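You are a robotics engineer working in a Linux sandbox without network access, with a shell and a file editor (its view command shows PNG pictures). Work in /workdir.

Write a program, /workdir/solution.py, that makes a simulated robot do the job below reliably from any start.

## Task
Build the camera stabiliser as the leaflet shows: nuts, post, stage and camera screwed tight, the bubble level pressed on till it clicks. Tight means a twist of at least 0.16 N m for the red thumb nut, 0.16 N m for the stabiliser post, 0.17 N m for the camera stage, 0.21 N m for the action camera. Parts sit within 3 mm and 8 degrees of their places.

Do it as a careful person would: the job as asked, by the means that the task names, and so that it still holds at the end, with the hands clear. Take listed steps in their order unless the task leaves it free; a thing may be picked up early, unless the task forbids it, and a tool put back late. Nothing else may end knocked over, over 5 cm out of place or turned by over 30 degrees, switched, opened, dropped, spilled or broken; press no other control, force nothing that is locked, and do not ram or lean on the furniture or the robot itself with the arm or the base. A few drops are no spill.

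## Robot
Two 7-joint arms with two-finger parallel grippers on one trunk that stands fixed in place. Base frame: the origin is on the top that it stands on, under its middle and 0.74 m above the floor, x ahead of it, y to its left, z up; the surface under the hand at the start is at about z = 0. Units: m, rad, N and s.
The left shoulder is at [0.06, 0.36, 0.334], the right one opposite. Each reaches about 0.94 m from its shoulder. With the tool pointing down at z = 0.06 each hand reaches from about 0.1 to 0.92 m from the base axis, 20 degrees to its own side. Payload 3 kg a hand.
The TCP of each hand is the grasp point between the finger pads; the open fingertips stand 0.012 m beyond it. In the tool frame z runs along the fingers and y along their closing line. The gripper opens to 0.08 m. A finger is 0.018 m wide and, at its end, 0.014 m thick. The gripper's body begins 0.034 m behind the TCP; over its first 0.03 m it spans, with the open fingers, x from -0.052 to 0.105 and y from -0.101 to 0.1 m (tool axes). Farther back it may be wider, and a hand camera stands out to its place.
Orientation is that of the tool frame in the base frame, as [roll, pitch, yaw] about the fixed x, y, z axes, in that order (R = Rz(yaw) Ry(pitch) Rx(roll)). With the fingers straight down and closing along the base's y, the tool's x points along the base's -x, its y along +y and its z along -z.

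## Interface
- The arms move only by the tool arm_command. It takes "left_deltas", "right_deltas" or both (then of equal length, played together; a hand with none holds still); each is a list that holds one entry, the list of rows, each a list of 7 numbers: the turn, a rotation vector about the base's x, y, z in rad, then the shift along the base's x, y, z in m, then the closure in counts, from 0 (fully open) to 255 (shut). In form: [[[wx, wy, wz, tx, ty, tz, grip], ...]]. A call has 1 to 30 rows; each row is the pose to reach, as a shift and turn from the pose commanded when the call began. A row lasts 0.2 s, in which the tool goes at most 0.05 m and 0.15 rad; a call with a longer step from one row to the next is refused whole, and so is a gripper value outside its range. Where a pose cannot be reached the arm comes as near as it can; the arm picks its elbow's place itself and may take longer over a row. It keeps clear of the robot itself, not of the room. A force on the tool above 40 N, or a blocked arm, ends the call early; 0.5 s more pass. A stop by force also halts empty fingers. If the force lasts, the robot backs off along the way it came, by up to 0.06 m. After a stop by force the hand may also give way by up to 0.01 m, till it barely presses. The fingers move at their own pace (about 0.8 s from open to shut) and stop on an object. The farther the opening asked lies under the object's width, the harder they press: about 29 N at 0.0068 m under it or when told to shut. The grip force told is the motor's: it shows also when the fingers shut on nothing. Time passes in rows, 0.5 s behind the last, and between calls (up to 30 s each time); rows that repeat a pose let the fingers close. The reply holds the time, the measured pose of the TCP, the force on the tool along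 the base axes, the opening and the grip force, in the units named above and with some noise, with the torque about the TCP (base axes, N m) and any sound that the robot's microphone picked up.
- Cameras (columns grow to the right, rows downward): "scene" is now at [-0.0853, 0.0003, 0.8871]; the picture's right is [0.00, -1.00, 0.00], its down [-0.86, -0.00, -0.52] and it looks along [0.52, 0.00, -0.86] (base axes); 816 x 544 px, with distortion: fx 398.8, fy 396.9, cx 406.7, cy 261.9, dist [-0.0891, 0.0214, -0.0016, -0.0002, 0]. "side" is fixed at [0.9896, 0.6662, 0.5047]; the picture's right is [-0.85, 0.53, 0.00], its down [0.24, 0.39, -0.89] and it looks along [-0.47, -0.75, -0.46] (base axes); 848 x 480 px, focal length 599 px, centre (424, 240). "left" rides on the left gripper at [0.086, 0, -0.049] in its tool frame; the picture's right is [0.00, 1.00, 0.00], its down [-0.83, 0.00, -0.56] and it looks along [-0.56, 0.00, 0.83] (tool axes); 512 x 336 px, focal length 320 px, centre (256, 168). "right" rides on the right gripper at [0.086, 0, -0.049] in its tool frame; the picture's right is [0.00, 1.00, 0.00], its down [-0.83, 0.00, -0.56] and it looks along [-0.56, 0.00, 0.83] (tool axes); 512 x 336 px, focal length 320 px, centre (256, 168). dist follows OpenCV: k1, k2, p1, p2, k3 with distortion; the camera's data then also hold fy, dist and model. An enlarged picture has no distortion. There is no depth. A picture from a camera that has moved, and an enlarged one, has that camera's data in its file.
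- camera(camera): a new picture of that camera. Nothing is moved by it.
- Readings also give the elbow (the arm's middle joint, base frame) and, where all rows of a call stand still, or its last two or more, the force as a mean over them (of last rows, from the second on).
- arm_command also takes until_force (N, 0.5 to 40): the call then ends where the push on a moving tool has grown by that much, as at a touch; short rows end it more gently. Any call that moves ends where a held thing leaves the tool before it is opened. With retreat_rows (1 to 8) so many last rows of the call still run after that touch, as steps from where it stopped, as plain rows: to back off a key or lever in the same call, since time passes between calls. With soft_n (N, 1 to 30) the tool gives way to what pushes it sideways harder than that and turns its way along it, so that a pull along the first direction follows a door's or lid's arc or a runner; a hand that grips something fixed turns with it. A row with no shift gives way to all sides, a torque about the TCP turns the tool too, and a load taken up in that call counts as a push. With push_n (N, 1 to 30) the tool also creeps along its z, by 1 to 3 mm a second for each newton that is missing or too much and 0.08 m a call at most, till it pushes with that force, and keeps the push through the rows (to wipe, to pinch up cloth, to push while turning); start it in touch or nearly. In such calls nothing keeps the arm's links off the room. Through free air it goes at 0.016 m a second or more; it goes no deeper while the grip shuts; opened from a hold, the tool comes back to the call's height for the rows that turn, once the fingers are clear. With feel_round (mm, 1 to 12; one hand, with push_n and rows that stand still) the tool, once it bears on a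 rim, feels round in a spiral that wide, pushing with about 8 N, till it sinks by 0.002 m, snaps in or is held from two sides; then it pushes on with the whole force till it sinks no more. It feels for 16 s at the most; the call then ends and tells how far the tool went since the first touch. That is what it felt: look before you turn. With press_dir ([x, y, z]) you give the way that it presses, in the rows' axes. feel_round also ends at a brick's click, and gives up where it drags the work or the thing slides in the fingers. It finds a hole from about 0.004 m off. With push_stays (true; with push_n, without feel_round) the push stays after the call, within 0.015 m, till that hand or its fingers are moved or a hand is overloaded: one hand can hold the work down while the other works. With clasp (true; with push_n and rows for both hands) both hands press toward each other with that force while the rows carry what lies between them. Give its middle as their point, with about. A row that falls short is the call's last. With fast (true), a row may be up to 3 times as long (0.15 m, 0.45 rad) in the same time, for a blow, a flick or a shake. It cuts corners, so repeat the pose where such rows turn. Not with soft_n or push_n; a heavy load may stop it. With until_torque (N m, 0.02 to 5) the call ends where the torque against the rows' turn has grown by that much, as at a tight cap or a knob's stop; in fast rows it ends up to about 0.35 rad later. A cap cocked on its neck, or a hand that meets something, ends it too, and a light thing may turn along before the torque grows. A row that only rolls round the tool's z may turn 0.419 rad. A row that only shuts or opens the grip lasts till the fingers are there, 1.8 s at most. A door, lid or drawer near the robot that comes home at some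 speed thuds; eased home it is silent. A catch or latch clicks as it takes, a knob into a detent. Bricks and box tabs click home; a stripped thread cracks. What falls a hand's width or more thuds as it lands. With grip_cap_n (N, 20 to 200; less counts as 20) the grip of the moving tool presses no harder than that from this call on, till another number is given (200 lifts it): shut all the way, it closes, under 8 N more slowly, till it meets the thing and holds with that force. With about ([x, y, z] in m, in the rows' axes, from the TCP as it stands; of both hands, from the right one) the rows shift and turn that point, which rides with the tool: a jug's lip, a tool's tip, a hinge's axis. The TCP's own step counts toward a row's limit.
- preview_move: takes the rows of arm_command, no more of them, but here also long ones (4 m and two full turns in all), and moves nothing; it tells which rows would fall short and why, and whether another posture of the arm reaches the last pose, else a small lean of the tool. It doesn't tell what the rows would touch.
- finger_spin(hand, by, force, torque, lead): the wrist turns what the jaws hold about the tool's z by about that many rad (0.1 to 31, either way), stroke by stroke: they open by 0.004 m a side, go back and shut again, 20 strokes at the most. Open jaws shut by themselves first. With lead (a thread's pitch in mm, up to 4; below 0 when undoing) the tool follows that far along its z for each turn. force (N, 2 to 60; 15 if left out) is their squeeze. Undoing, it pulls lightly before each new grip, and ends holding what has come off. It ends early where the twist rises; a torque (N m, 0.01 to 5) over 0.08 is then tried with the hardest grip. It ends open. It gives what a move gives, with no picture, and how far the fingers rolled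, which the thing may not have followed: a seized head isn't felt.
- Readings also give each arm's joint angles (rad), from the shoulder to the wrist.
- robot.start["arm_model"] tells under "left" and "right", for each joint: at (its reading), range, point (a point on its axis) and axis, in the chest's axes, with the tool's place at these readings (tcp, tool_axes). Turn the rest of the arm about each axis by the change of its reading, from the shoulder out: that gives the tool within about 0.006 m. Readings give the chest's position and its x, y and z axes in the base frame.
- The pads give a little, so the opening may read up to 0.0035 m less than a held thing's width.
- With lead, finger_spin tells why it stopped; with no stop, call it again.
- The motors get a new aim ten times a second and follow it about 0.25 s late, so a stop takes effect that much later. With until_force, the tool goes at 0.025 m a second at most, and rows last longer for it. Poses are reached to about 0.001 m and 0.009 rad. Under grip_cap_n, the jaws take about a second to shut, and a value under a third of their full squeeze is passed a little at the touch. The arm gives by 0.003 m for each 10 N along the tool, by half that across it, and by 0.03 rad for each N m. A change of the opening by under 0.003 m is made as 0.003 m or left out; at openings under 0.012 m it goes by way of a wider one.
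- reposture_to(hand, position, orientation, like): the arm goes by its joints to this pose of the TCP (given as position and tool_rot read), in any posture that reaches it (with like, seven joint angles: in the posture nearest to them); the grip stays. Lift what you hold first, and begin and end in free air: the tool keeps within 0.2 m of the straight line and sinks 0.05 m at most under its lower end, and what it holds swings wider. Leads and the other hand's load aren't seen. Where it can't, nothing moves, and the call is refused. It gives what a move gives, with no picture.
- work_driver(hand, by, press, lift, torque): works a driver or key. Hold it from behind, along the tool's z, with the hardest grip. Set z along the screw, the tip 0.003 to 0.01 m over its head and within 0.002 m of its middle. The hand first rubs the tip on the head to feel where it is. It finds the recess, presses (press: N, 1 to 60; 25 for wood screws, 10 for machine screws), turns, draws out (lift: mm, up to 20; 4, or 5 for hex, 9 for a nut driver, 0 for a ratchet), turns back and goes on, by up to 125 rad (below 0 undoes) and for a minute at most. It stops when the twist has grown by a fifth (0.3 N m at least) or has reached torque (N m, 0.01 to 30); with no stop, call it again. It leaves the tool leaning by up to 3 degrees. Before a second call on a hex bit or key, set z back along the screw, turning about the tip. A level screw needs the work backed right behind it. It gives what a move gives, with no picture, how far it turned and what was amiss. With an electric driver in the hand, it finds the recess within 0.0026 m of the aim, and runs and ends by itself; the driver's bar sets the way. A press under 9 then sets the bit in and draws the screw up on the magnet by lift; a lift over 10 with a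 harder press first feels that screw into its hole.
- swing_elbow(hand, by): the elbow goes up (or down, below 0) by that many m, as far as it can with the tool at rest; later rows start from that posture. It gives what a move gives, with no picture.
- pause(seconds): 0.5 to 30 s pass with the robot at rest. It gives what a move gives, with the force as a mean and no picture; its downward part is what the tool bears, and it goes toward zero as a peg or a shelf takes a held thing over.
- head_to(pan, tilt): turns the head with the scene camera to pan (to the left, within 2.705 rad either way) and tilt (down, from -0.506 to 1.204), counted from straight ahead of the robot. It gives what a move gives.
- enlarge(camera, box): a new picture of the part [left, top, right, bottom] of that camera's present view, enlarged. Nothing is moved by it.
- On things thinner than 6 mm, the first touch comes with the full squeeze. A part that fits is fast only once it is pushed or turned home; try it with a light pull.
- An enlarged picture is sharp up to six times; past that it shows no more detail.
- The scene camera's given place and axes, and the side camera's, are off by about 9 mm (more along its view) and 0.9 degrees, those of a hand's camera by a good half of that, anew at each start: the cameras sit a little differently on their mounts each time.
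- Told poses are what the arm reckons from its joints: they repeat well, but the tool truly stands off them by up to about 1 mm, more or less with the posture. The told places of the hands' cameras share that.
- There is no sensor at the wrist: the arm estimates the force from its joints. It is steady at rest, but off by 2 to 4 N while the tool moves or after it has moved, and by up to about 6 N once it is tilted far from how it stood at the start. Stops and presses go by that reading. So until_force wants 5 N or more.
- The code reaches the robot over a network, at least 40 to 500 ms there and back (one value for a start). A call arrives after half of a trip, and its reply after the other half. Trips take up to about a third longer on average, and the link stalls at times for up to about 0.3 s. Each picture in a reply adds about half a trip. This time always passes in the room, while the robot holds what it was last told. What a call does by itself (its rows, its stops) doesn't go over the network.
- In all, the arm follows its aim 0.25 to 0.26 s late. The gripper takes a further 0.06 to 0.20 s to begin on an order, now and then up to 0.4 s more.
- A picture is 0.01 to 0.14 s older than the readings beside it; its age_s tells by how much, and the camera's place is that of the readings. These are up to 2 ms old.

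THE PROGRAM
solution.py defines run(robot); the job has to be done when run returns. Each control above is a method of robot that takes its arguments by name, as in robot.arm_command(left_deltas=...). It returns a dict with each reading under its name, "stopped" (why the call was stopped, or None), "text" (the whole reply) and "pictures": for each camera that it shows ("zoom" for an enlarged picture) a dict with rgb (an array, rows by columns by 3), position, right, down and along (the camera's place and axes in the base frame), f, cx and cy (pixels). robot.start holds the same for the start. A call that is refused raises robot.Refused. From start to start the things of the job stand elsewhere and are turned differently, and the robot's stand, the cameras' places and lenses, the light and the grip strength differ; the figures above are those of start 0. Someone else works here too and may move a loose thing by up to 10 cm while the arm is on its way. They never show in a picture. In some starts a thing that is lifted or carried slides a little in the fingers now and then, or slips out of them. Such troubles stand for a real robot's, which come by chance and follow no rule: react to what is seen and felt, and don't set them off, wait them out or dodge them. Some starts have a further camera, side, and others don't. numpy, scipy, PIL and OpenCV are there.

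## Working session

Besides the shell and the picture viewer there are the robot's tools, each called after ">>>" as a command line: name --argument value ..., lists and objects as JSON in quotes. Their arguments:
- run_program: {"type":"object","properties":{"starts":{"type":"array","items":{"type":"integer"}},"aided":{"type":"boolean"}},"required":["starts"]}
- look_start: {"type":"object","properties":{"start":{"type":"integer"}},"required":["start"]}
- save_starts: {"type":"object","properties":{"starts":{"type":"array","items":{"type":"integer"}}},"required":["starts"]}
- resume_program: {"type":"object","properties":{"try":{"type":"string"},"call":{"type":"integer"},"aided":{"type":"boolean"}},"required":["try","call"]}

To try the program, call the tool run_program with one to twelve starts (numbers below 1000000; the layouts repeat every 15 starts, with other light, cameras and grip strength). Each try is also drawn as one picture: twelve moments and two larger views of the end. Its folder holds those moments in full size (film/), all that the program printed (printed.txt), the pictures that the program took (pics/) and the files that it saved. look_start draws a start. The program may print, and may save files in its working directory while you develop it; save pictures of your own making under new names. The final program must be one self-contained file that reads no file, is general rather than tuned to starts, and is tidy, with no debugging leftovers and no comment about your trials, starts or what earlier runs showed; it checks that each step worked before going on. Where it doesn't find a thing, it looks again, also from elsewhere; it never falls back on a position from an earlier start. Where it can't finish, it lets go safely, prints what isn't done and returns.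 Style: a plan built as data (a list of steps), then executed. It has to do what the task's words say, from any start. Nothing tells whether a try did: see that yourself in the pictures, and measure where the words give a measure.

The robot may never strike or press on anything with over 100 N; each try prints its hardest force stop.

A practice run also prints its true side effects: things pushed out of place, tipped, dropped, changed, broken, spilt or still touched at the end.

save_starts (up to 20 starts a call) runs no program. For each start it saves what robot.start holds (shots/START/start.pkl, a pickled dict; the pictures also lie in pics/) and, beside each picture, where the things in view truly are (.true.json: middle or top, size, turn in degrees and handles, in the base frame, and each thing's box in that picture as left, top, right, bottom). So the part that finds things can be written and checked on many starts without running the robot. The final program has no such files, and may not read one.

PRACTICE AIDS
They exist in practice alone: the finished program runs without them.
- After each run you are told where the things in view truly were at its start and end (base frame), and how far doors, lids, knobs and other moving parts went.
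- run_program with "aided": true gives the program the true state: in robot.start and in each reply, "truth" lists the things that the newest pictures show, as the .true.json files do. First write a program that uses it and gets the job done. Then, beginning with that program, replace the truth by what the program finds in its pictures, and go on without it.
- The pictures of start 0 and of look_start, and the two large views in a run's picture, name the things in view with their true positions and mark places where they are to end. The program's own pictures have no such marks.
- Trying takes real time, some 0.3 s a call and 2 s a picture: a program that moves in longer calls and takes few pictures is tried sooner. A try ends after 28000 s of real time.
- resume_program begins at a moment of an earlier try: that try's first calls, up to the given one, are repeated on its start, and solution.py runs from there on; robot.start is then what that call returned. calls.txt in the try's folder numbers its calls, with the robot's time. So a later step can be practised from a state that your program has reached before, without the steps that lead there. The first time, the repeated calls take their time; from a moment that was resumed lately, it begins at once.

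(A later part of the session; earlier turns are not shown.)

```bash
cd /workdir; pkill -f layouts.py; wc -l src/*.py; ls runs | tail -5; ls dev
```

```text
   226 src/a_geometry.py
   171 src/b_parts.py
   476 src/c_vision.py
   338 src/d_arm.py
   108 src/e_grasps.py
   876 src/f_job.py
  2195 total
030_start95
030_start96
030_start97
030_start98
030_start99
bias.py
build.py
cal1.py
cal2.py
d1.py
dims.py
dry.py
e1.py
e2.py
e3.py
e4.py
e5.py
e6.py
e7.py
e8.py
ed.py
fl.py
geo.py
ik1.py
layouts.py
lib0.py
load.py
meas.py
mont.py
o1.py
o2.py
o3.py
off.py
q1.py
rect.py
rests.py
s1.py
s2.py
s3.py
survey.py
t1.py
views.py
why.py
wrap.py
x1.py
x2.py
x_near.py
x_top.py
```

```bash
cd /workdir; cat src/a_geometry.py src/b_parts.py
```

```text
"""Builds the camera stabiliser from the loose parts on the bench.

The head camera finds the parts, the hand cameras measure them against edge models, and every
move is first played through on a model of the arm and the bench. PLAN lists the steps.
Lengths are in metres, except in the drawings of the parts, which are in millimetres.
"""
from collections import Counter
from contextlib import contextmanager, suppress
from copy import copy
from dataclasses import dataclass
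from functools import cached_property, lru_cache
from itertools import islice, product, takewhile

import cv2
import numpy as np
from scipy.spatial.transform import Rotation

MM = 0.001
DEG = np.pi / 180
X, Y, Z = np.eye(3)


class Failed(Exception):
    """A step did not work."""


class OutOfReach(Failed):
    """An arm has no free way to where it should go."""


class Slipped(Failed):
    """A held part has left the fingers."""

    def __init__(self, part):
        super().__init__(f"the {part.kind.name} slipped out of the fingers")
        self.part = part


# ---------------------------------------------------------------------------- geometry

def norm(v):
    return np.sqrt((v * v).sum(-1))


def unit(v):
    return v / np.maximum(norm(v), 1e-12)[..., None]


def turn(vector):
    return cv2.Rodrigues(np.asarray(vector, float))[0]


def turn_vector(R):
    return Rotation.from_matrix(R).as_rotvec()


def angle_between(a, b):
    return np.arccos(np.clip(a @ b, -1, 1))


def wrapped(angle, period=2 * np.pi):
    return (angle + period / 2) % period - period / 2


def swing(a, b):
    """The shortest turn that takes direction a to direction b, as a vector."""
    axis = np.cross(a, b)
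    return angle_between(a, b) * (unit(axis) if norm(axis) > 1e-9 else X)


class Pose:
    def __init__(self, p=(0, 0, 0), R=np.eye(3)):
        self.p, self.R = np.array(p, float), np.array(R, float)

    def __call__(self, points):
        return np.asarray(points) @ self.R.T + self.p

    def __matmul__(self, other):
        return Pose(self(other.p), self.R @ other.R)

    def local(self, points):
        return (points - self.p) @ self.R

    def inverse(self):
        return Pose(-self.p @ self.R, self.R.T)

    def shifted(self, by):
        return Pose(self.p + by, self.R)

    def turned(self, vector, about=None):
        about = self.p if about is None else about
        R = turn(vector)
        return Pose(about + R @ (self.p - about), R @ self.R)

    @property
    def axis(self):
        return self.R[:, 2]

    @property
    def yaw(self):
        return np.arctan2(self.R[1, 0], self.R[0, 0])

    @property
    def tilt(self):
        return angle_between(self.axis, Z)


def upright(p, yaw=0.0):
    return Pose(p, turn(Z * yaw))


class Solid:
    """A prism along z with rounded corners, and perhaps a bore and chamfers."""

    def __init__(self, colour, half, z, corner=0.3, bore=0, chamfer=0, at=(0, 0, 0), R=np.eye(3),
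                 rims=(True, True), keep_off=0):
        self.colour, self.rims, self.keep_off = colour, rims, keep_off * MM
        self.half = np.array([*half, (z[1] - z[0]) / 2]) * MM
        self.corner, self.bore, self.chamfer = corner * MM, bore * MM, chamfer * MM
        self.pose = Pose(np.array(at) * MM, R) @ Pose(Z * (z[0] + z[1]) / 2 * MM)
        self.radius = np.hypot(norm(self.half[:2] - self.corner) + self.corner, self.half[2])

    def distance(self, points):
        Q = np.abs(self.pose.local(points))
        u, v = Q[..., 0] - self.half[0] + self.corner, Q[..., 1] - self.half[1] + self.corner
        side = np.hypot(np.maximum(u, 0), np.maximum(v, 0)) + np.minimum(np.maximum(u, v), 0) - self.corner
        if self.bore:
            side = np.maximum(side, self.bore - np.hypot(Q[..., 0], Q[..., 1]))
        end = Q[..., 2] - self.half[2]
        plain = np.hypot(np.maximum(side, 0), np.maximum(end, 0)) + np.minimum(np.maximum(side, end), 0)
        return np.maximum(plain, (side + end + self.chamfer) * 0.707)

    def blocks(self, points, eye):
        """Which points this solid hides from the eye."""
        start = self.pose.local(points)
        ray = self.pose.local(eye) - start + 1e-12
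        a, b = (-self.half - start) / ray, (self.half - start) / ray
        near, far = np.maximum(np.minimum(a, b).max(1), 0), np.minimum(np.maximum(a, b).min(1), 1)
        hit = far > near
        if hit.any():
            t = near[hit, None] + (far - near)[hit, None] * np.linspace(0.02, 0.98, 12)
            samples = points[hit, None] + t[..., None] * (eye - points[hit])[:, None]
            hit[hit] = (self.distance(samples) < -0.1 * MM).any(1)
        return hit

    def ring(self, core, radius, z, step):
        """Points and tangents round a rectangle grown by a radius."""
        angles = np.concatenate([(k + np.linspace(0, 1, 16)) * np.pi / 2 for k in range(5)])
        signs = np.repeat([(1, 1), (-1, 1), (-1, -1), (1, -1), (1, 1)], 16, axis=0)
        line = (signs * core + radius * np.c_[np.cos(angles), np.sin(angles)])[:65]
        along = np.r_[0, np.cumsum(norm(np.diff(line, axis=0)))]
        count = max(8, int(along[-1] / step))
        t = (np.arange(count) + 0.5) / count * along[-1]
        here, ahead = (np.c_[np.interp(s, along, line[:, 0]), np.interp(s, along, line[:, 1]), z + 0 * t]
                       for s in (t - 1e-5, t + 1e-5))
        return here, unit(ahead - here)

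    def creases(self, step):
        core, c = self.half[:2] - self.corner, self.chamfer
        for sign, shown in zip((-1, 1), self.rims):
            for inset, drop in {(c, 0), (0, c)} if shown else ():
                z = sign * (self.half[2] - drop)
                yield self.ring(core, self.corner - inset, z, step)
                if self.bore:
                    yield self.ring(np.zeros(2), self.bore + inset, z, step)

    def grazed(self, eye, axis, length, step):
        """The lines along one axis where sight from the eye grazes the rounded corners."""
        i, j = (axis + 1) % 3, (axis + 2) % 3
        count = max(2, int(2 * length / step))
        core = self.half - self.corner
        for a, b in product((1, -1), repeat=2):
            centre = np.array([a * core[i], b * core[j]])
            away = eye[[i, j]] - centre
            for sign in (1, -1):
                angle = np.arctan2(away[1], away[0]) + sign * np.arccos(min(1, self.corner / norm(away)))
                out = np.array([np.cos(angle), np.sin(angle)])
                if min(out * (a, b)) >= 0:
                    points = np.zeros((count, 3))
                    points[:, axis] = ((np.arange(count) + 0.5) / count * 2 - 1) * length
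                    points[:, [i, j]] = centre + self.corner * out
                    yield points, np.tile(np.eye(3)[axis], (count, 1))

    def silhouettes(self, eye, step):
        return self.grazed(eye, 2, self.half[2] - self.chamfer, step)

    @lru_cache(maxsize=None)
    def fixed_lines(self, step):
        return list(self.creases(step))

    def lines(self, eye, step):
        """Points and tangents of all edges that may show from the eye."""
        found = [*self.fixed_lines(step), *self.silhouettes(self.pose.local(eye), step)]
        return [(self.pose(points), tangents @ self.pose.R.T) for points, tangents in found]

    @lru_cache(maxsize=None)
    def skin(self, step):
        """Points spread over the surface, and their normals."""
        axes = [np.linspace(-h, h, int(2 * h / step) + 3) for h in self.half]
        points = np.array(list(product(*axes)))
        points = self.pose(points[(np.abs(points) > self.half - 1e-9).any(1)] * 1.01)
        for _ in range(3):
            depth = self.distance(points)
            normals = unit(np.column_stack([self.distance(points + 1e-6 * e) - depth for e in np.eye(3)]))
            points = points - depth[:, None] * normals
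        return points, normals


class Pillow(Solid):
    """A box that is rounded on all its edges."""

    def distance(self, points):
        Q = np.abs(self.pose.local(points)) - self.half + self.corner
        return norm(np.maximum(Q, 0)) + np.minimum(Q.max(-1), 0) - self.corner

    def creases(self, step):
        return ()

    def silhouettes(self, eye, step):
        return [line for k in range(3) for line in self.grazed(eye, k, self.half[k] - self.corner, step)]


def tube(colour, radius, z, **details):
    return Solid(colour, (radius, radius), z, corner=radius, **details)


# ---------------------------------------------------------------------------- the things

@dataclass(eq=False)
class Grip:
    """Where a part can be pinched, in its own frame. Round parts need no closing axis."""
    at: tuple
    width: float
    axis: np.ndarray = None
    tilt: tuple = (0, 1)      # tilts of the tool against the part's axis at which it can be mounted
    floor: float = 1.2        # how far over the part's base the fingertips stay


@dataclass(eq=False)
class Kind:
    """A sort of thing. It is spotted by the colour of its first solid."""
    name: str
    solids: list
    rests: tuple = (Z,)       # its directions that can point up where it lies
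    grips: tuple = ()
    count: int = 1
    round: bool = True
    reversible: bool = False
    ready: tuple = (Z,)       # those rests from which it can be taken and mounted
    steady: float = 30        # degrees from which it falls back onto its base
    droop: float = 0          # degrees by which its weight tips it on its pin

    def __post_init__(self):
        self.hull = np.vstack([s.skin(max(s.radius / 4, 3 * MM))[0] for s in self.solids])
        self.centre = (self.hull.min(0) + self.hull.max(0)) / 2
        self.radius = norm(self.hull - self.centre).max()
        self.height = self.hull[:, 2].max()
        self.hanging = Pose().turned(X * self.droop * DEG, self.solids[0].pose.p)
        spins = [turn(Z * a * DEG) for a in range(0, 360, 15 if self.round else 360)]
        self.ups = np.unique(np.round([spin @ up for up in (*self.ready, *self.rests) for spin in spins], 6), axis=0)


def washer(name, colour, radius, height, bore, chamfer, count, rests=(Z,)):
    return Kind(name, [tube(colour, radius, (0, height), bore=bore, chamfer=chamfer)], rests,
                [Grip((0, 0, height / 2), 2 * radius)], count, reversible=True, ready=(Z, -Z))


TOP, BOTTOM, NEITHER = (False, True), (True, False), (False, False)
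FACING_FRONT = turn(X * 90 * DEG)

LARGE = washer("large counterweight", "steel", 23, 10, 4.6, 1, 4, (Z, X))
SMALL = washer("small counterweight", "brass", 18, 9, 4.6, 1, 2, (Z, X))
RING = washer("bearing ring", "brass", 15, 8, 7.5, 0.5, 1, (Z, X))
COLLAR = washer("top collar", "steel", 13, 11, 7.5, 0.5, 1, (Z, X))
NUT = Kind("red thumb nut", [
    tube("red", 14, (3.75, 14), bore=4.25, chamfer=0.6),
    tube("red", 9, (0, 4.6), bore=4.25, chamfer=0.5, rims=BOTTOM),
], (Z, X, -Z), [Grip((0, 0, 9), 28, floor=3.5)], count=2)
LEVEL = Kind("bubble level", [
    tube("dark", 11, (0.6, 14), chamfer=1, rims=TOP),
    tube("dark", 11, (0, 2), chamfer=0.5, rims=BOTTOM),
    tube("green", 9, (13, 14.3), rims=TOP),
], (Z, X, -Z), [Grip((0, 0, 7), 22, floor=3)])
STAGE = Kind("camera stage", [
    tube("dark", 24, (12, 22), chamfer=1),
    tube("dark", 13.75, (0, 12.5), rims=BOTTOM),
    tube("steel", 20, (21, 22.3), rims=TOP),
    tube("steel", 3.1, (22, 28), chamfer=0.8),
], (Z, X, unit(X - 0.85 * Z), unit(X + 0.85 * Z), unit(0.3 * X - Z)), [Grip((0, 0, 17), 48)], steady=25)
POST = Kind("stabiliser post", [
    tube("dark", 10.25, (13.5, 109.5), rims=NEITHER),
    tube("steel", 11, (0, 14)),
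    tube("steel", 11, (109, 116), chamfer=0.5),
    tube("steel", 7, (115, 155.5), chamfer=1.75, rims=TOP),
    tube("steel", 3.9, (154, 165), chamfer=1, rims=TOP),
], (Z, X), [Grip((0, 0, 146), 14), Grip((0, 0, 85), 20.5, tilt=None)], steady=3)
CAMERA = Kind("action camera", [
    Pillow("orange", (30, 17), (0, 44), corner=5.25),
    tube("steel", 3.9, (43, 50.5), chamfer=0.6, rims=TOP),
    Solid("dark", (24, 15), (0, 1.4), at=(0, 17.4, 22), R=FACING_FRONT, rims=BOTTOM),
    tube("dark", 12.3, (0, 7), at=(12.1, -17, 25.6), R=FACING_FRONT),
    Solid("dark", (9, 7), (-1, 0.2), at=(-15, -17, 26.8), R=FACING_FRONT, rims=TOP),
    tube("dark", 3.3, (-0.2, 1), rims=BOTTOM),
    tube("red", 4, (43, 45), at=(-20, 0, 0), rims=TOP, keep_off=4),
], (Z, *(unit(Y + slope * X) for slope in (0.25, 0.5, 0.8)), -Y, X, -X, unit(0.48 * Y - Z), unit(-0.48 * Y - Z)),
    [Grip((0, 0, 30), 60, X), Grip((-14, 0, 24), 34.5, Y, None), Grip((14, -3.3, 25), 41.5, Y, None),
     Grip((16, 0, 22), 44, Z, None)],
    round=False, steady=11)
HANDLE = Kind("gimbal handle", [
    tube("blue", 16, (0, 20), bore=7.5, chamfer=0.6),
    Solid("steel", (4, 20.5), (8, 16), at=(0, -35.5, 0)),
    tube("steel", 4.25, (-3, 16.5), at=(0, -56, 0), rims=TOP),
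    tube("dark", 12.25, (-60, -2), chamfer=3.25, at=(0, -56, 0)),
], (Z, X, -X, unit(Y - Z)), [Grip((0, 0, 13), 32), Grip((0, -56, -25), 24.5, Y, (55, 96)),
                             Grip((0, -33, 12), 9.5, Z, None)], round=False, ready=(X, -X), steady=15, droop=3.5)
STUD_SPACING = 72
FOOT = Kind("stabiliser foot", [
    Solid("dark", (100, 29), (2.4, 11.1), corner=12.5),
    Solid("dark", (85, 20), (0, 4), corner=6, rims=NEITHER),
    tube("steel", 3.9, (11, 23.5), chamfer=1.2, rims=TOP),
    *[solid for x in (-STUD_SPACING, STUD_SPACING) for solid in (
        tube("dark", 3.7, (11, 36), at=(x, 0, 0), rims=NEITHER),
        tube("steel", 3.9, (35, 53.8), chamfer=1.2, at=(x, 0, 0), rims=TOP))],
], round=False)
PEG = Kind("wooden peg", [tube("wood", 14, (0, 62)), tube("wood", 7, (61, 78), chamfer=1, rims=TOP)])
PIN = Kind("pin that the post stood on", [tube("steel", 4, (0, 12))])
MAT = Kind("mat", [
    Solid("mat", (345, 155), (10, 12), rims=TOP),
    Solid("wood", (350, 160), (0, 11)),
], round=False)
LEAFLET = Kind("leaflet", [
    Solid("paper", (210, 152), (-3, 0), at=(0, 76, 133), R=turn(X * 60 * DEG), rims=TOP),
], round=False)
FINGER = Kind("finger", [
    Solid("dark", (9.7, 8), (-8, 12.7), at=(0, 7.5, 0)),
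    Solid("dark", (11, 13), (-34, -8), at=(0, 12.5, 0)),
], round=False)
PARTS = (POST, CAMERA, HANDLE, STAGE, LARGE, SMALL, NUT, RING, COLLAR, LEVEL)
MAT_HEIGHT = 12 * MM


class Thing:
    def __init__(self, kind, pose, score=0.0):
        self.kind, self.pose, self.score = kind, pose, score

    @property
    def centre(self):
        return self.pose(self.kind.centre)

    @property
    def hull(self):
        return self.pose(self.kind.hull)

    @property
    def top(self):
        return self.pose.p[2] + (self.kind.hull @ self.pose.R[2]).max()

    def moved(self, motion):
        return Thing(self.kind, motion @ self.pose, self.score)

    def distance(self, points):
        points = self.pose.local(points)
        return np.min([s.distance(points) - s.keep_off for s in self.kind.solids], axis=0)

    def blocks(self, points, eye):
        middle = points.mean(0)
        sight, off = eye - middle, self.centre - middle
        miss = norm(off - sight * np.clip(off @ sight / (sight @ sight), 0, 1))
        if miss > self.kind.radius + norm(points - middle).max():
            return np.zeros(len(points), bool)
        points, eye = self.pose.local(points), self.pose.local(eye)
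        return np.any([s.blocks(points, eye) for s in self.kind.solids], axis=0)

    def outline(self, eye, step):
        """Points and tangents of the edges that the thing itself leaves in sight."""
        lines = [line for s in self.kind.solids for line in s.lines(self.pose.local(eye), step)]
        points, tangents = self.pose(np.vstack([p for p, _ in lines])), np.vstack([t for _, t in lines])
        seen = ~self.blocks(points, eye)
        return points[seen], tangents[seen] @ self.pose.R.T

    def face(self, eye):
        """Points on the surface that is turned to the eye, and the index of their colour."""
        points, colours = [], []
        for solid in self.kind.solids:
            skin, normals = solid.skin(max(self.kind.radius / 6, 3 * MM))
            facing = (normals * unit(self.pose.local(eye) - skin)).sum(1) > 0.3
            points.append(self.pose(skin[facing] - normals[facing] * 0.05 * MM))
            colours += [list(COLOURS).index(solid.colour)] * facing.sum()
        points = np.vstack(points)
        seen = ~self.blocks(points, eye)
        return points[seen], np.array(colours, int)[seen]


def hidden(points, eye, things):
    return np.any([np.zeros(len(points), bool)] + [t.blocks(points, eye) for t in things if len(points)], axis=0)
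```

```bash
cd /workdir; cat src/e_grasps.py
```

```text
# ---------------------------------------------------------------------------- taking and laying down

BACK_OFF = 0.055
# How far a grip may lie from the pads' middle, in mm: toward their tips, and toward their lower edge.
PINCHES = ((0, 0), (3, 0), (5, 0), (7, 0), (8.5, 0), (8.5, 3), (8.5, 5), (9.5, 0), (9.5, 4), (9.5, 6.5), (10.5, 0))


@dataclass
class Grasp:
    pose: Pose
    gap: float
    width: float
    load: Thing               # the part in the tool's frame
    margin: float
    cost: float

    @property
    def before(self):
        return self.pose.shifted(-self.pose.axis * BACK_OFF)


def tool_axes(thing, grip):
    """The orientations in which the fingers can close on a grip."""
    axis = thing.pose.axis
    if grip.axis is None:
        level = unit(swing(Z, axis)) if abs(axis[2]) < 0.999 else thing.pose.R[:, 0]
        closings = [turn(axis * a * DEG) @ level for a in range(0, 360, 15)]
    else:
        closings = [sign * thing.pose.R @ grip.axis for sign in (1, -1)]
    for y in closings:
        if abs(y[2]) < 0.6:
            down = unit(y * y[2] - Z)
            most = 80 if thing.centre[2] > 0.1 else 50
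            leans = range(-most, most + 1, 10) if abs(y[2]) < 0.1 or grip.axis is not None else [0]
            for z in [turn(y * a * DEG) @ down for a in leans] + [-axis] * bool(abs(y @ axis) < 0.01 and axis[2] > 0.5):
                yield np.column_stack([np.cross(y, z), y, z])


def grasps(bench, thing, to_mount, aside=0):
    """The free ways to take a thing, the best first; `to_mount` keeps those it can be mounted with.

    Where the fingers have no room at its middle, it is taken a few mm aside.
    """
    found = []
    for grip in thing.kind.grips:
        for R in tool_axes(thing, grip):
            tilt = angle_between(R[:, 2], -thing.pose.axis) / DEG
            camera_above = R[:, 0] @ thing.pose.axis > -0.1
            if to_mount and not (grip.tilt and grip.tilt[0] <= tilt <= grip.tilt[1] and camera_above):
                continue
            for (shallow, high), play in product(PINCHES, (14, 8)):
                if tilt < 1 and grip.at[2] + shallow < FINGERTIP / MM + grip.floor or high and (to_mount or aside):
                    continue
                off = np.array([aside + high * np.sign(R[2, 0]), 0, -shallow])
                pose = Pose(thing.pose(np.array(grip.at) * MM) + R @ off * MM, R)
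                gap = min(FULL_GAP, (grip.width + play) * MM)
                if not bench.is_clear(hand_at(pose, gap), CLOSE, [thing]):
                    continue
                swept = np.vstack([hand_at(pose.shifted(-R[:, 2] * d), gap) for d in np.linspace(0, BACK_OFF, 7)])
                margin = next((m for m in (WIDE, 0.01, CLOSE) if bench.is_clear(swept, m, [thing])), None)
                if margin:
                    grazes_mat = (bench.mat.distance(swept[:, :3] + Z * CLOSE) < swept[:, 3] + CLOSE).any()
                    cost = (0.5 * angle_between(R[:, 2], -Z) + abs(R[2, 1]) + 0.03 * (shallow + high + 14 - play)
                            + 50 * (WIDE - margin) + 40 * bench.intrusion(swept) + 0.5 * grazes_mat)
                    load = thing.moved(pose.inverse())
                    found.append(Grasp(pose, gap, grip.width * MM, load, margin, cost))
                    break
    if not (found or to_mount or aside):
        found = grasps(bench, thing, False, 4) + grasps(bench, thing, False, -4)
    return sorted(found, key=lambda g: g.cost)


def landings(load, R, gap):
    """Ways to lay a held part down over the origin: (cost, tool pose), the best first.

    Rests from which the part can be mounted are cheap. It may be let go a little tilted or high.
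    """
    kind, found = load.kind, []
    for up in kind.ups:
        full = swing(R @ load.pose.R @ up, Z)
        to_go = min(angle_between(up, ready) for ready in kind.ready)
        steady = kind.steady if to_go < DEG else min(kind.steady, 14)
        for left in np.linspace(0, steady * DEG, 5) if norm(full) < 2 else ():
            tool = Pose(R=turn(full * max(0.0, 1 - left / max(norm(full), 1e-6))) @ R)
            part, hand = load.moved(tool), hand_at(tool, gap)
            lowest = part.hull[:, 2].min()
            drop = max(0.0, lowest - (hand[:, 2] - hand[:, 3]).min() + 2 * MM)
            if drop < 6 * MM and left <= norm(full):
                cost = 3 * to_go + 2 * left + 250 * drop + 0.1 * norm(full) + 0.5 * angle_between(tool.axis, -Z)
                found.append((cost, tool.shifted(-np.r_[part.centre[:2], lowest - drop])))
    return sorted(found, key=lambda f: f[0])


def free_spots(bench, kind, shoulder):
    """Bare places on the mat, well apart, the roomiest first. An arm should not pass the work to get there."""
    x, y = MAT.solids[1].half[:2] - kind.radius - 0.015
    spots = bench.mat.pose(grid((-x, x, 0.015), (-y, y, 0.015), MAT_HEIGHT))
    room = np.min([t.distance(spots + Z * min(t.top - 0.02, 0.09)) - (0.07 if t.top > 0.08 else 0)
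                   for t in bench.apart_from(bench.mat)], axis=0) - kind.radius
    ways, work = (spots - shoulder)[:, :2], (bench.foot.centre - shoulder)[:2]
    passing = norm(work - ways * np.minimum(ways @ work / norm(ways) ** 2, 1)[:, None])
    cost = 0.15 * np.abs(norm(ways) - 0.5) - np.minimum(room, 0.05) - np.minimum(passing, 0.18)
    chosen = []
    for spot in spots[np.argsort(cost)]:
        if len(chosen) < 12 and all(norm(spot - other) > 0.05 for other in chosen):
            chosen.append(spot)
    return chosen
```

```bash
cd /workdir; sed -n 1,460p src/f_job.py
```

```text
# ---------------------------------------------------------------------------- the job

THREAD_PITCH = 1.25 * MM
HOVER = 0.045
TOUCH, PULL, PRESS = 8, 1.5, 30  # N
SPRING = 2 / MM                  # N by which a pull counts less for each m that the part comes up
BEARS = 0.09                     # N m that a freely running thread seldom takes
NUDGE, LAST_BIT = 0.05, 1.0      # rad: a trial twist, and the end of a thread, which is run down slowly


def around(point, radius):
    return point + radius * np.vstack([np.eye(3), -np.eye(3)])


class Eyes:
    """Finds things and keeps the model of the bench up to date."""

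    def __init__(self, robot, bench, arms):
        self.robot, self.bench, self.arms = robot, bench, arms
        self.head, self.head_pose = Camera(robot, "scene", bench), None
        self.dismissed = []

    def from_head(self, centre, width):
        view = self.head.view(self.head.enlarge(self.head_pose, centre + np.outer((-0.5, 0.5), Y * width)))
        view.in_the_way = [arm.bulk() for arm in self.arms]
        return view

    def halves(self):
        return [self.from_head(self.bench.mat.pose.p * (0.93, 1, 0) + Y * y, 0.74) for y in (-0.21, 0.21)]

    def first_survey(self):
        """Finds the mat, the foot and the leaflet, and tunes the head camera on the mat's edges."""
        bench = self.bench
        for arm in self.arms:
            arm.park()
        self.robot.head_to(pan=0, tilt=1.0)
        self.head_pose = camera_pose(self.robot.camera(camera="scene")["pictures"]["scene"])
        wide = self.from_head(X * 0.42, 1.3)
        wide.mat_colour = self.head.mat_colour = wide.colour_at(grid((0.4, 0.6, 0.02), (-0.2, 0.2, 0.02), 0))
        ahead = grid((0.3, 0.7, 0.01), (-0.55, 0.55, 0.01), 0)
        bench.mat = bench.candidates(wide, MAT, wide.middle_of("mat", ahead), [])[0]
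        halves = self.halves()
        sheet = Thing(Kind("sheet", MAT.solids[:1]), bench.mat.pose)
        self.head.mount = fit([sheet], [v.only("mat") for v in halves], (40, 25, 15, 8, 4, 3),
                              (30, 30, 0, 0, 0, 5), mount=True)
        bench.mat.pose = sheet.pose
        for view in (wide, *halves):
            view.pose = view.told @ self.head.mount
        between_arms = grid((0.1, 0.3, 0.005), (-0.27, 0.27, 0.005), 0.14)
        bench.fixtures = bench.candidates(wide, LEAFLET, wide.middle_of("paper", between_arms), [])[:1]
        self.find_foot(wide, halves)
        found = bench.recognise(halves, {PEG: 1, **self.lacking()}, bench.in_area, bench.things)
        bench.fixtures += [t for t in found if t.kind is PEG and bench.outside(t.centre) < -PEG.solids[0].corner]
        bench.loose = [t for t in found if t.kind is not PEG]

    def find_foot(self, wide, halves):
        bench = self.bench
        found = bench.recognise([wide], {FOOT: 1}, bench.in_area, [bench.mat, *bench.fixtures])
        if not found:
            raise Failed("the foot is not to be seen")
        fit(found, halves, (3, 2, 2), (10, 10, 0, 0, 0, 2))
        pose = upright(found[0].pose.p, np.pi / 2 + wrapped(found[0].pose.yaw - np.pi / 2, np.pi))
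        bench.built = bench.built or [Thing(FOOT, pose)]
        bench.move_work(pose)

    def lacking(self):
        there = [t.kind for t in (*self.bench.built, *self.bench.loose)]
        return {kind: kind.count - there.count(kind) for kind in PARTS if kind.count > there.count(kind)}

    def unsearched(self, points):
        return self.bench.in_area(points) & np.all([norm((points - p)[..., :2]) > 0.015 for p in self.dismissed], 0)

    def forget(self, thing):
        """Strikes a part off the list; if it was doubtful, its place is passed over from now on."""
        self.bench.loose.remove(thing)
        if thing.score < CLEAR:
            self.dismissed.append(thing.centre)

    def survey(self):
        """Looks the whole bench over again with the head camera."""
        bench = self.bench
        for arm in self.arms:
            arm.park()
        halves = self.halves()
        if self.seek_work(halves, (0,))[0] < CLEAR:
            self.find_foot(self.from_head(bench.mat.pose.p, 1.1), halves)
        bench.loose = [t for t in bench.loose if likeness([t], halves, bench.apart_from(t)) > CLEAR]
        bench.loose += bench.recognise(halves, self.lacking(), self.unsearched, bench.things)

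    def search(self, kind):
        """Sweeps the bench with the hand cameras till a part of this kind turns up."""
        bench = self.bench
        for y, x in product(np.linspace(-0.42, 0.42, 7), (-0.13, 0.11)):
            place = bench.mat.pose((y, x, MAT_HEIGHT))
            arm = self.take(self.nearest_arms(place)[0])
            try:
                view = self.look(arm, around(place, 0.16), 0.32)
            except OutOfReach:
                continue
            found = bench.recognise([view], self.lacking(), self.unsearched, bench.things)
            bench.loose += [thing for thing in found if thing.score > (PLAUSIBLE + CLEAR) / 2]
            if any(t.kind is kind for t in bench.loose):
                return

    def nearest_arms(self, point):
        return sorted(self.arms, key=lambda arm: norm(arm.shoulder - point))

    def take(self, arm):
        """Clears the field for one arm."""
        arm.other.park()
        arm.unwind()
        return arm

    def look(self, arm, points, distance, thing=None, unlike=None, lean=0, margin=WIDE):
        """Brings the hand camera to where it sees the points, or a thing among them, and takes a view."""
        centre = (points.min(0) + points.max(0)) / 2
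        sights = thing.hull[::7] if thing else centre + (points - centre) * 0.1 + Z * 0.02
        others = self.bench.apart_from(thing, self.bench.mat)
        options = []
        for yaw, farther, tip in product(np.arange(0, 360, 30) * DEG, (0, 0.05, 0.11, 0.18), {lean, 20, -15}):
            R = turn(Z * yaw) @ turn(-Y * tip * DEG) @ DOWN
            pose = Pose(centre - R @ arm.lens(Z * (distance + farther)), R)
            if Course(arm).is_clear([pose], margin):
                cost = 6 * farther + 0.02 * abs(tip - lean) + 0.1 * arm.roll_to(pose)
                cost += 0.15 * abs(wrapped(yaw)) + 4 * hidden(sights, pose(arm.lens.p), others).mean()
                ray = np.insert(np.linspace(centre, pose(arm.lens.p), 8), 3, 0.01, axis=1)
                cost += 60 * self.bench.intrusion(np.vstack([hand_at(pose.shifted(-Z * 0.02), FULL_GAP), ray]))
                if unlike:
                    cost += 2 * max(0.0, 0.8 - angle_between(unlike.pose.axis, R @ arm.lens.axis))
                options.append((cost, pose))
        for _, pose in sorted(options, key=lambda o: o[0]):
            course = Course(arm, FULL_GAP).travel(pose, margin)
            if course:
                arm.run(course)
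                return arm.snap(points)
        raise OutOfReach("found no place to look from")

    def calibrate(self, arm):
        """Finds how a hand camera sits on its mount, from views all round the foot."""
        bench, views = self.bench, []
        first = not any(a.calibrated for a in self.arms)
        seen_from_head, others = bench.foot.pose, bench.apart_from(bench.mat, bench.foot)
        view = self.look(arm, around(bench.foot.centre, 0.16), 0.27, bench.foot, margin=0.035)
        foot = bench.candidates(view, FOOT, view.project(bench.foot.centre), others)[0]
        if foot.score < PLAUSIBLE:
            raise Failed("the foot is not where it was")
        views.append(view)
        outward = np.sign(arm.shoulder[1])
        for yaw, tip, distance, along in ((55, 0, 0.2, 0.06), (30, 25, 0.22, -0.07), (0, 0, 0.14, -0.07),
                                          (-10, -12, 0.15, 0.07), (-50, 20, 0.2, 0.07), (-90, 0, 0.24, 0),
                                          (-130, 10, 0.18, -0.06), (-175, 0, 0.16, 0.03)):
            for farther in (0, 0.04, 0.08, 0.13):
                R = turn(Z * yaw * DEG * outward) @ turn(-Y * tip * DEG) @ DOWN
                pose = Pose(foot.centre + Y * along - R @ arm.lens(Z * (distance + farther)), R)
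                course = Course(arm, FULL_GAP).travel(pose, 0.035)
                if course and course.is_clear([pose], 0.03):
                    arm.run(course)
                    views.append(arm.snap(np.vstack([foot.hull, around(foot.centre, 0.12)])))
                    fit([foot], views[-1:], (12, 8, 4), (10, 10, 0, 0, 0, 3), others)
                    arm.camera.mount = fit([foot], views, (10, 6, 3, 2), (10, 10, 0, 0, 0, 2), others, mount=True)
                    break
        arm.camera.mount = fit([foot], views, (2, 1.5, 1, 1), (3, 3, 0, 0, 0, 1), others, mount=True)
        if len(views) < 5 or min(likeness([foot], [v], others) for v in views) < PLAUSIBLE:
            arm.camera.mount = Pose()
            raise Failed("the views of the foot do not agree")
        arm.calibrated = True
        yaw = seen_from_head.yaw + wrapped(foot.pose.yaw - seen_from_head.yaw, np.pi)
        motion = upright(np.r_[foot.pose.p[:2], MAT_HEIGHT], yaw) @ seen_from_head.inverse()
        head_was_off = first and norm(foot.pose.p - seen_from_head.p) < 0.03
        for thing in bench.things if head_was_off else bench.built:
            thing.pose = motion @ thing.pose
        if head_was_off:
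            self.head.mount = self.head_pose.inverse() @ motion @ self.head_pose @ self.head.mount

    def examine(self, arm, thing):
        """Measures a loose part from two sides, and brings its neighbours up to date."""
        bench, kind, place = self.bench, thing.kind, thing.centre
        first = self.look(arm, around(place, 0.12), 0.17 + 1.5 * kind.radius, thing)

        def near(points):
            return norm((points - place)[..., :2]) < 0.115

        stale = [t for t in bench.loose if t is thing or norm((t.centre - place)[:2]) < 0.09 and t.kind is not POST
                 and first.in_sight(t.hull[::7], bench.apart_from(t, bench.mat)).mean() > 0.7]
        found = bench.recognise([first], Counter(t.kind for t in stale), near, bench.apart_from(*stale), stale)
        for old, new in sorted(product(stale, found), key=lambda pair: norm(pair[0].centre - pair[1].centre)):
            if old.kind is new.kind and old in stale and new in found:
                old.pose, old.score = new.pose, new.score
                stale.remove(old)
                found.remove(new)
        if thing in stale:
            self.forget(thing)
            raise Failed(f"the {kind.name} is not where it was seen")
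        views = [first, self.look(arm, around(thing.centre, kind.radius + 0.025), 0.13 + 1.5 * kind.radius, thing, first)]
        best = bench.resolve(thing, views)
        if min(likeness([best], [view], bench.apart_from(thing)) for view in views) < PLAUSIBLE:
            self.forget(thing)
            raise Failed(f"the two views of the {kind.name} do not agree")
        if kind.reversible and best.pose.axis[2] < 0:
            best.pose = best.pose.turned(best.pose.R[:, 0] * np.pi, best.centre)
        if best.pose.tilt < 3 * DEG:
            best.pose = best.pose.turned(swing(best.pose.axis, Z), best.centre)
        height = bench.height_over_ground(kind, best.pose)
        thing.pose, thing.score = best.pose.shifted(-Z * height * (abs(height) < 2.5 * MM)), best.score

    def seek_work(self, views, yaws, also_hiding=()):
        """The likeness and the foot's pose of the work's best fit, begun from these turns. The handle swings freely."""
        bench, found = self.bench, []
        rigid = [t for t in bench.built if t.kind is not HANDLE]
        others = [*bench.apart_from(bench.mat, *rigid), *also_hiding]
        for yaw in yaws:
            work = [t.moved(Pose().turned(Z * yaw * DEG, bench.foot.pose.p)) for t in rigid]
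            fit(work, views, (8, 5, 3, 2, 1) if found else (4, 3, 2, 1), (4, 4, 0, 0, 0, 2), others)
            score = likeness(work, views, others, enough=60)
            if score > CLEAR:
                return score, work[0].pose
            found.append((score * (0.7 if yaw else 0.85 if found else 1), work[0].pose))
        return max(found, key=lambda f: f[0])

    def follow_work(self, view, also_hiding, twisted=False):
        """Follows the work, which stands loose on the mat and is dragged round by a hard twist."""
        score, pose = self.seek_work([view], (0, 0, *range(-4, -60, -5), 4, 9) if twisted else (0, 0), also_hiding)
        if score < PLAUSIBLE:
            raise Failed("the work is not where it was")
        self.bench.move_work(pose)

    def relate(self, part, pivot):
        """Finds with the head camera how a held part hangs over the work, turned about the upright through a pivot."""
        bench = self.bench
        view = self.from_head((part.centre + bench.foot.centre) / 2, 0.36)
        score, seen = self.seek_work([view], (0, 0), [part])
        if score < PLAUSIBLE or norm(seen.p - bench.foot.pose.p) > 6 * MM:
            raise Failed("the work is not where it was")
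        view.pose = view.pose.shifted(bench.foot.pose.p - seen.p)
        part = copy(part)
        fit([part], [view], (4, 3, 2, 1.5), (0.3, 0.7, 0.3, 0, 0, 2), bench.things, about=pivot)
        return part


class Job:
    def __init__(self, robot, plan):
        self.robot, self.bench, self.to_do = robot, Bench(), list(plan)
        self.arms = [Arm(robot, side, self.bench) for side in ("right", "left")]
        self.arms[1].other, self.arms[0].other = self.arms
        self.eyes = Eyes(robot, self.bench, self.arms)
        self.missed = []     # the poses of grasps that did not work
        self.pending = None  # the part that is on its pin but not yet known to be home
        self.turned = 0.0    # how far that part has been screwed on

    # ---- places

    def seat(self, step):
        return self.bench.foot.pose @ Pose(np.array(step.seat) * MM)

    def pin(self, step):
        """The built part that carries a step's pin, and the pin's tip in that part's frame."""
        seat, tips = self.seat(step), []
        for thing in self.bench.built:
            on_axis = norm(seat.local(thing.hull)[:, :2]) < 2 * MM
            if on_axis.any():
                tips.append((np.r_[seat.p[:2], thing.hull[on_axis, 2].max()], thing))
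        tip, thing = max(tips, key=lambda t: t[0][2])
        return thing, thing.pose.local(tip)

    @contextmanager
    def foreseen(self, thing):
        """The bench as it will be when a loose part has its turn."""
        bench = self.bench
        now = bench.built, bench.loose
        earlier = [step for step in takewhile(lambda step: step.kind is not thing.kind, self.to_do) if step.seat]
        bench.built = [*bench.built, *(Thing(step.kind, self.seat(step)) for step in earlier)]
        bench.loose = [thing, *(t for t in bench.loose if t is not thing and all(s.kind is not t.kind for s in earlier))]
        try:
            yield
        finally:
            bench.built, bench.loose = now

    # ---- taking and laying down

    def effort(self, arm, grasp):
        """What speaks against a grasp: its own cost, the wrist's way there, and earlier misses like it."""
        pose = grasp.pose
        misses = sum(norm(p.p - pose.p) < 0.02 and angle_between(p.axis, pose.axis) < 15 * DEG
                     and abs(p.R[:, 1] @ pose.R[:, 1]) > 0.9 for p in self.missed)
        return grasp.cost + 0.08 * arm.roll_to(pose) + 2 * misses

    def way_to_grasp(self, arm, thing, grasp):
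        """The course to just before a grasp, and the one that goes on till the part is lifted."""
        before = Course(arm, grasp.gap).but(load=None).travel(grasp.before)
        lifted = before.straight(grasp.pose, close_to=[thing])
        return before, lifted.straight(grasp.pose.shifted(Z * BACK_OFF), HAIR, [thing]).but(load=grasp.load)

    def mounting_grasp(self, arm, thing, step, tries=24):
        """A grasp with which a part can be brought to its seat, and the course to it, if there is one."""
        for grasp in sorted(grasps(self.bench, thing, True), key=lambda g: self.effort(arm, g))[:tries]:
            course, lifted = self.way_to_grasp(arm, thing, grasp)
            with self.bench.without(thing):
                if lifted and self.way_to_seat(lifted, step):
                    return grasp, course
        return None

    def restaging_grasp(self, arm, thing, tries=200):
        """The grasp after which a part can be laid down best, the course to it and its cost, if there is one."""
        ranked, ways = [], {}
        for grasp in grasps(self.bench, thing, False):
            load = grasp.load
            alike = tuple(np.r_[grasp.pose.R[2], load.pose.axis, 50 * load.centre, 10 * grasp.gap].round(2))
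            if alike not in ways:
                ways[alike] = landings(load, grasp.pose.R, grasp.gap)
            if ways[alike]:
                ranked.append((ways[alike][0][0] + self.effort(arm, grasp), grasp))
        for cost, grasp in sorted(ranked, key=lambda r: r[0])[:tries]:
            course, lifted = self.way_to_grasp(arm, thing, grasp)
            if lifted:
                return grasp, course, cost
        return None

    def work_left(self, arm, thing):
        """What it would cost to get a part that lies so ready for mounting: nothing if it is."""
        with self.foreseen(thing):
            if self.mounting_grasp(arm, thing, next(s for s in self.to_do if s.kind is thing.kind), 6):
                return 0
            return 1 + (self.restaging_grasp(arm, thing, 10) or [99])[-1]

    def grip(self, arm, thing, grasp, course):
        """Goes to a part, takes a last look at it and closes the fingers on it."""
        arm.run(course)
        others = self.bench.apart_from(thing)
        view, seen = arm.snap(around(thing.centre, thing.kind.radius + 0.012)), copy(thing)
        fit([seen], [view], (3, 2, 1), (1.5, 1.5, 0.2, 0, 0, 0 if thing.kind.round else 2), others)
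        if view.in_sight(seen.hull, others).mean() > 0.5 and likeness([seen], [view], others) < FAINT:
            raise Failed(f"the {thing.kind.name} has moved")
        goal = seen.pose @ thing.pose.inverse() @ grasp.pose
        arm.go(goal.shifted(-goal.axis * (BACK_OFF - 0.01)))
        self.missed.append(goal)
        if all(arm.go(goal, step, until_force=TOUCH) and (goal.p - arm.pose.p) @ goal.axis > 2.5 * MM
               for step in (0.01, 0.003)):
            raise Failed(f"the fingers met something on their way to the {thing.kind.name}")
        arm.set_gap(0)
        if abs(arm.gap - grasp.width + 1.5 * MM) > 3.5 * MM:
            raise Failed(f"the fingers did not close well on the {thing.kind.name}")
        self.missed.pop()
        arm.load = seen.moved(arm.pose.inverse())
        arm.load.pose = arm.load.pose.shifted(Y * (grasp.load.pose.p - arm.load.pose.p))

    def lift(self, arm, thing):
        self.bench.loose.remove(thing)
        if thing.kind is POST and thing.pose.tilt < DEG:
            self.bench.fixtures.append(Thing(PIN, thing.pose))
        arm.go(arm.aim.shifted(Z * 0.02), 0.007)
        if arm.go(arm.aim.shifted(Z * (BACK_OFF - 0.02)), 0.02):
            raise Failed(f"the {thing.kind.name} does not come up")

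    def measure_load(self, arm, view):
        """Finds how the held part lies in the fingers now, for it may have slid, and returns it in the base frame."""
        found = []
        for slid in (0, 4 * MM, 8 * MM):
            part = arm.load.moved(view.tool.shifted(-Z * slid))
            spin = 0 if part.kind.round and part.pose.tilt < 0.2 else 4
            fit([part], [view], (5, 3, 2, 1.5, 1), (2, 2, 2, 4, 4, spin), about=view.tool.p)
            found.append((likeness([part], [view]) * (0.88 if slid else 1), part))
        score, part = max(found, key=lambda f: f[0])
        if view.in_sight(part.hull, []).mean() > 0.25:
            if score < FAINT:
                raise Failed(f"the {part.kind.name} does not lie in the fingers as it should")
            arm.load = part.moved(view.tool.inverse())
        return arm.load.moved(view.tool)

    def let_go(self, arm):
        """Opens the fingers and backs off."""
        arm.load = None
        arm.set_gap(min(FULL_GAP, arm.gap + 0.012))
        arm.go(arm.aim.shifted(-arm.aim.axis * BACK_OFF), 0.02)

    def placings(self, arm):
        """Ways to put the held part on a free spot: the course there, the tool's pose and how it comes to lie."""
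        bench, load, gap = self.bench, arm.load, min(FULL_GAP, arm.gap + 0.012)
        spots = free_spots(bench, load.kind, arm.shoulder)
        for (_, landing), spot in product(landings(load, arm.pose.R, gap)[:10], spots):
            poses, back = [upright(spot, yaw) @ landing for yaw in np.arange(0, 360, 30) * DEG], unit(arm.shoulder - spot)
            for pose in sorted(poses, key=lambda p: abs(lean_and_roll(arm.pose, p)[1]) + 2 * p.axis @ back):
                part, hand = load.moved(pose), Course(arm, gap)
                away = line(pose, pose.shifted(-pose.axis * BACK_OFF), 0.01)
                if not (hand.is_clear([pose, *away], 0.01, [part])
                        and bench.is_clear(np.insert(part.hull + Z * 3 * MM, 3, 0, axis=1), 0.012, [part])):
                    continue
                course = hand.travel(pose.shifted(Z * 0.035))
                if course.straight(pose, close_to=[part]).straight(away[-1], close_to=[part]):
                    up = load.kind.ups[np.argmax(load.kind.ups @ part.pose.R[2])]
                    part.pose = part.pose.turned(swing(part.pose.R @ up, Z), part.centre)
                    yield course, pose, part.moved(Pose(-Z * bench.height_over_ground(part.kind, part.pose)))

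    def lay_down(self, arm):
        """Puts the held part on the mat, as nearly ready for mounting as can be."""
        options = []
        for course, pose, part in islice(self.placings(arm), 16):
            options.append((self.work_left(arm, part), course, pose, part))
            if not options[-1][0]:
                break
        if not options:
            raise Failed(f"found no place to put the {arm.load.kind.name} down")
        _, course, pose, part = min(options, key=lambda option: option[0])
        arm.run(course)
        arm.go(pose, 0.01, until_force=TOUCH)
        self.bench.loose.append(part)
        self.let_go(arm)

    def restage(self, arm, thing):
        """Moves a part to where it is easier to take, and sets it upright. Tells whether it could."""
        way = self.restaging_grasp(arm, thing)
        if way:
            self.grip(arm, thing, *way[:2])
            self.lift(arm, thing)
            self.measure_load(arm, arm.snap(arm.load.moved(arm.pose).hull))
            self.lay_down(arm)
        return bool(way)

    def move_away(self, thing):
        arm = self.eyes.take(self.eyes.nearest_arms(thing.centre + Y * 0.15)[0])
        self.eyes.examine(arm, thing)
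        self.restage(arm, thing)

    def choose(self, kind):
        """The loose part of a kind that is surest to be one, searched for if need be."""
        for find in (self.eyes.survey, lambda: self.eyes.search(kind)):
            if not any(t.kind is kind for t in self.bench.loose):
                find()
        things = [t for t in self.bench.loose if t.kind is kind]
        if not things:
            self.eyes.dismissed, self.bench.loose = [], []
            raise Failed(f"no {kind.name} is to be seen")
        return min(things, key=lambda t: (t.score < CLEAR) + norm(t.centre - self.bench.foot.centre))

    def fetch(self, step):
        """Takes a part so that it can be mounted; it is restaged first where it lies badly."""
        thing = self.choose(step.kind)
        for _ in range(5):
            for arm in self.eyes.nearest_arms(thing.centre + Y * step.side * 0.15):
                try:
                    self.eyes.examine(self.eyes.take(arm), thing)
                except OutOfReach:
                    continue
                arm.unwind()
                way = self.mounting_grasp(arm, thing, step)
                if way:
                    self.grip(arm, thing, *way)
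                    self.lift(arm, thing)
                    return arm
                if self.restage(arm, thing):
                    thing = self.bench.loose[-1]
                    break
            else:
                break
        neighbours = [t for t in self.bench.loose if t is not thing and t.kind is not POST
                      and t.distance(thing.centre) < thing.kind.radius + 0.05]
        if neighbours:
            self.move_away(min(neighbours, key=lambda t: t.distance(thing.centre)))
        self.eyes.forget(thing)
        raise Failed(f"found no way to take the {step.kind.name}")
```

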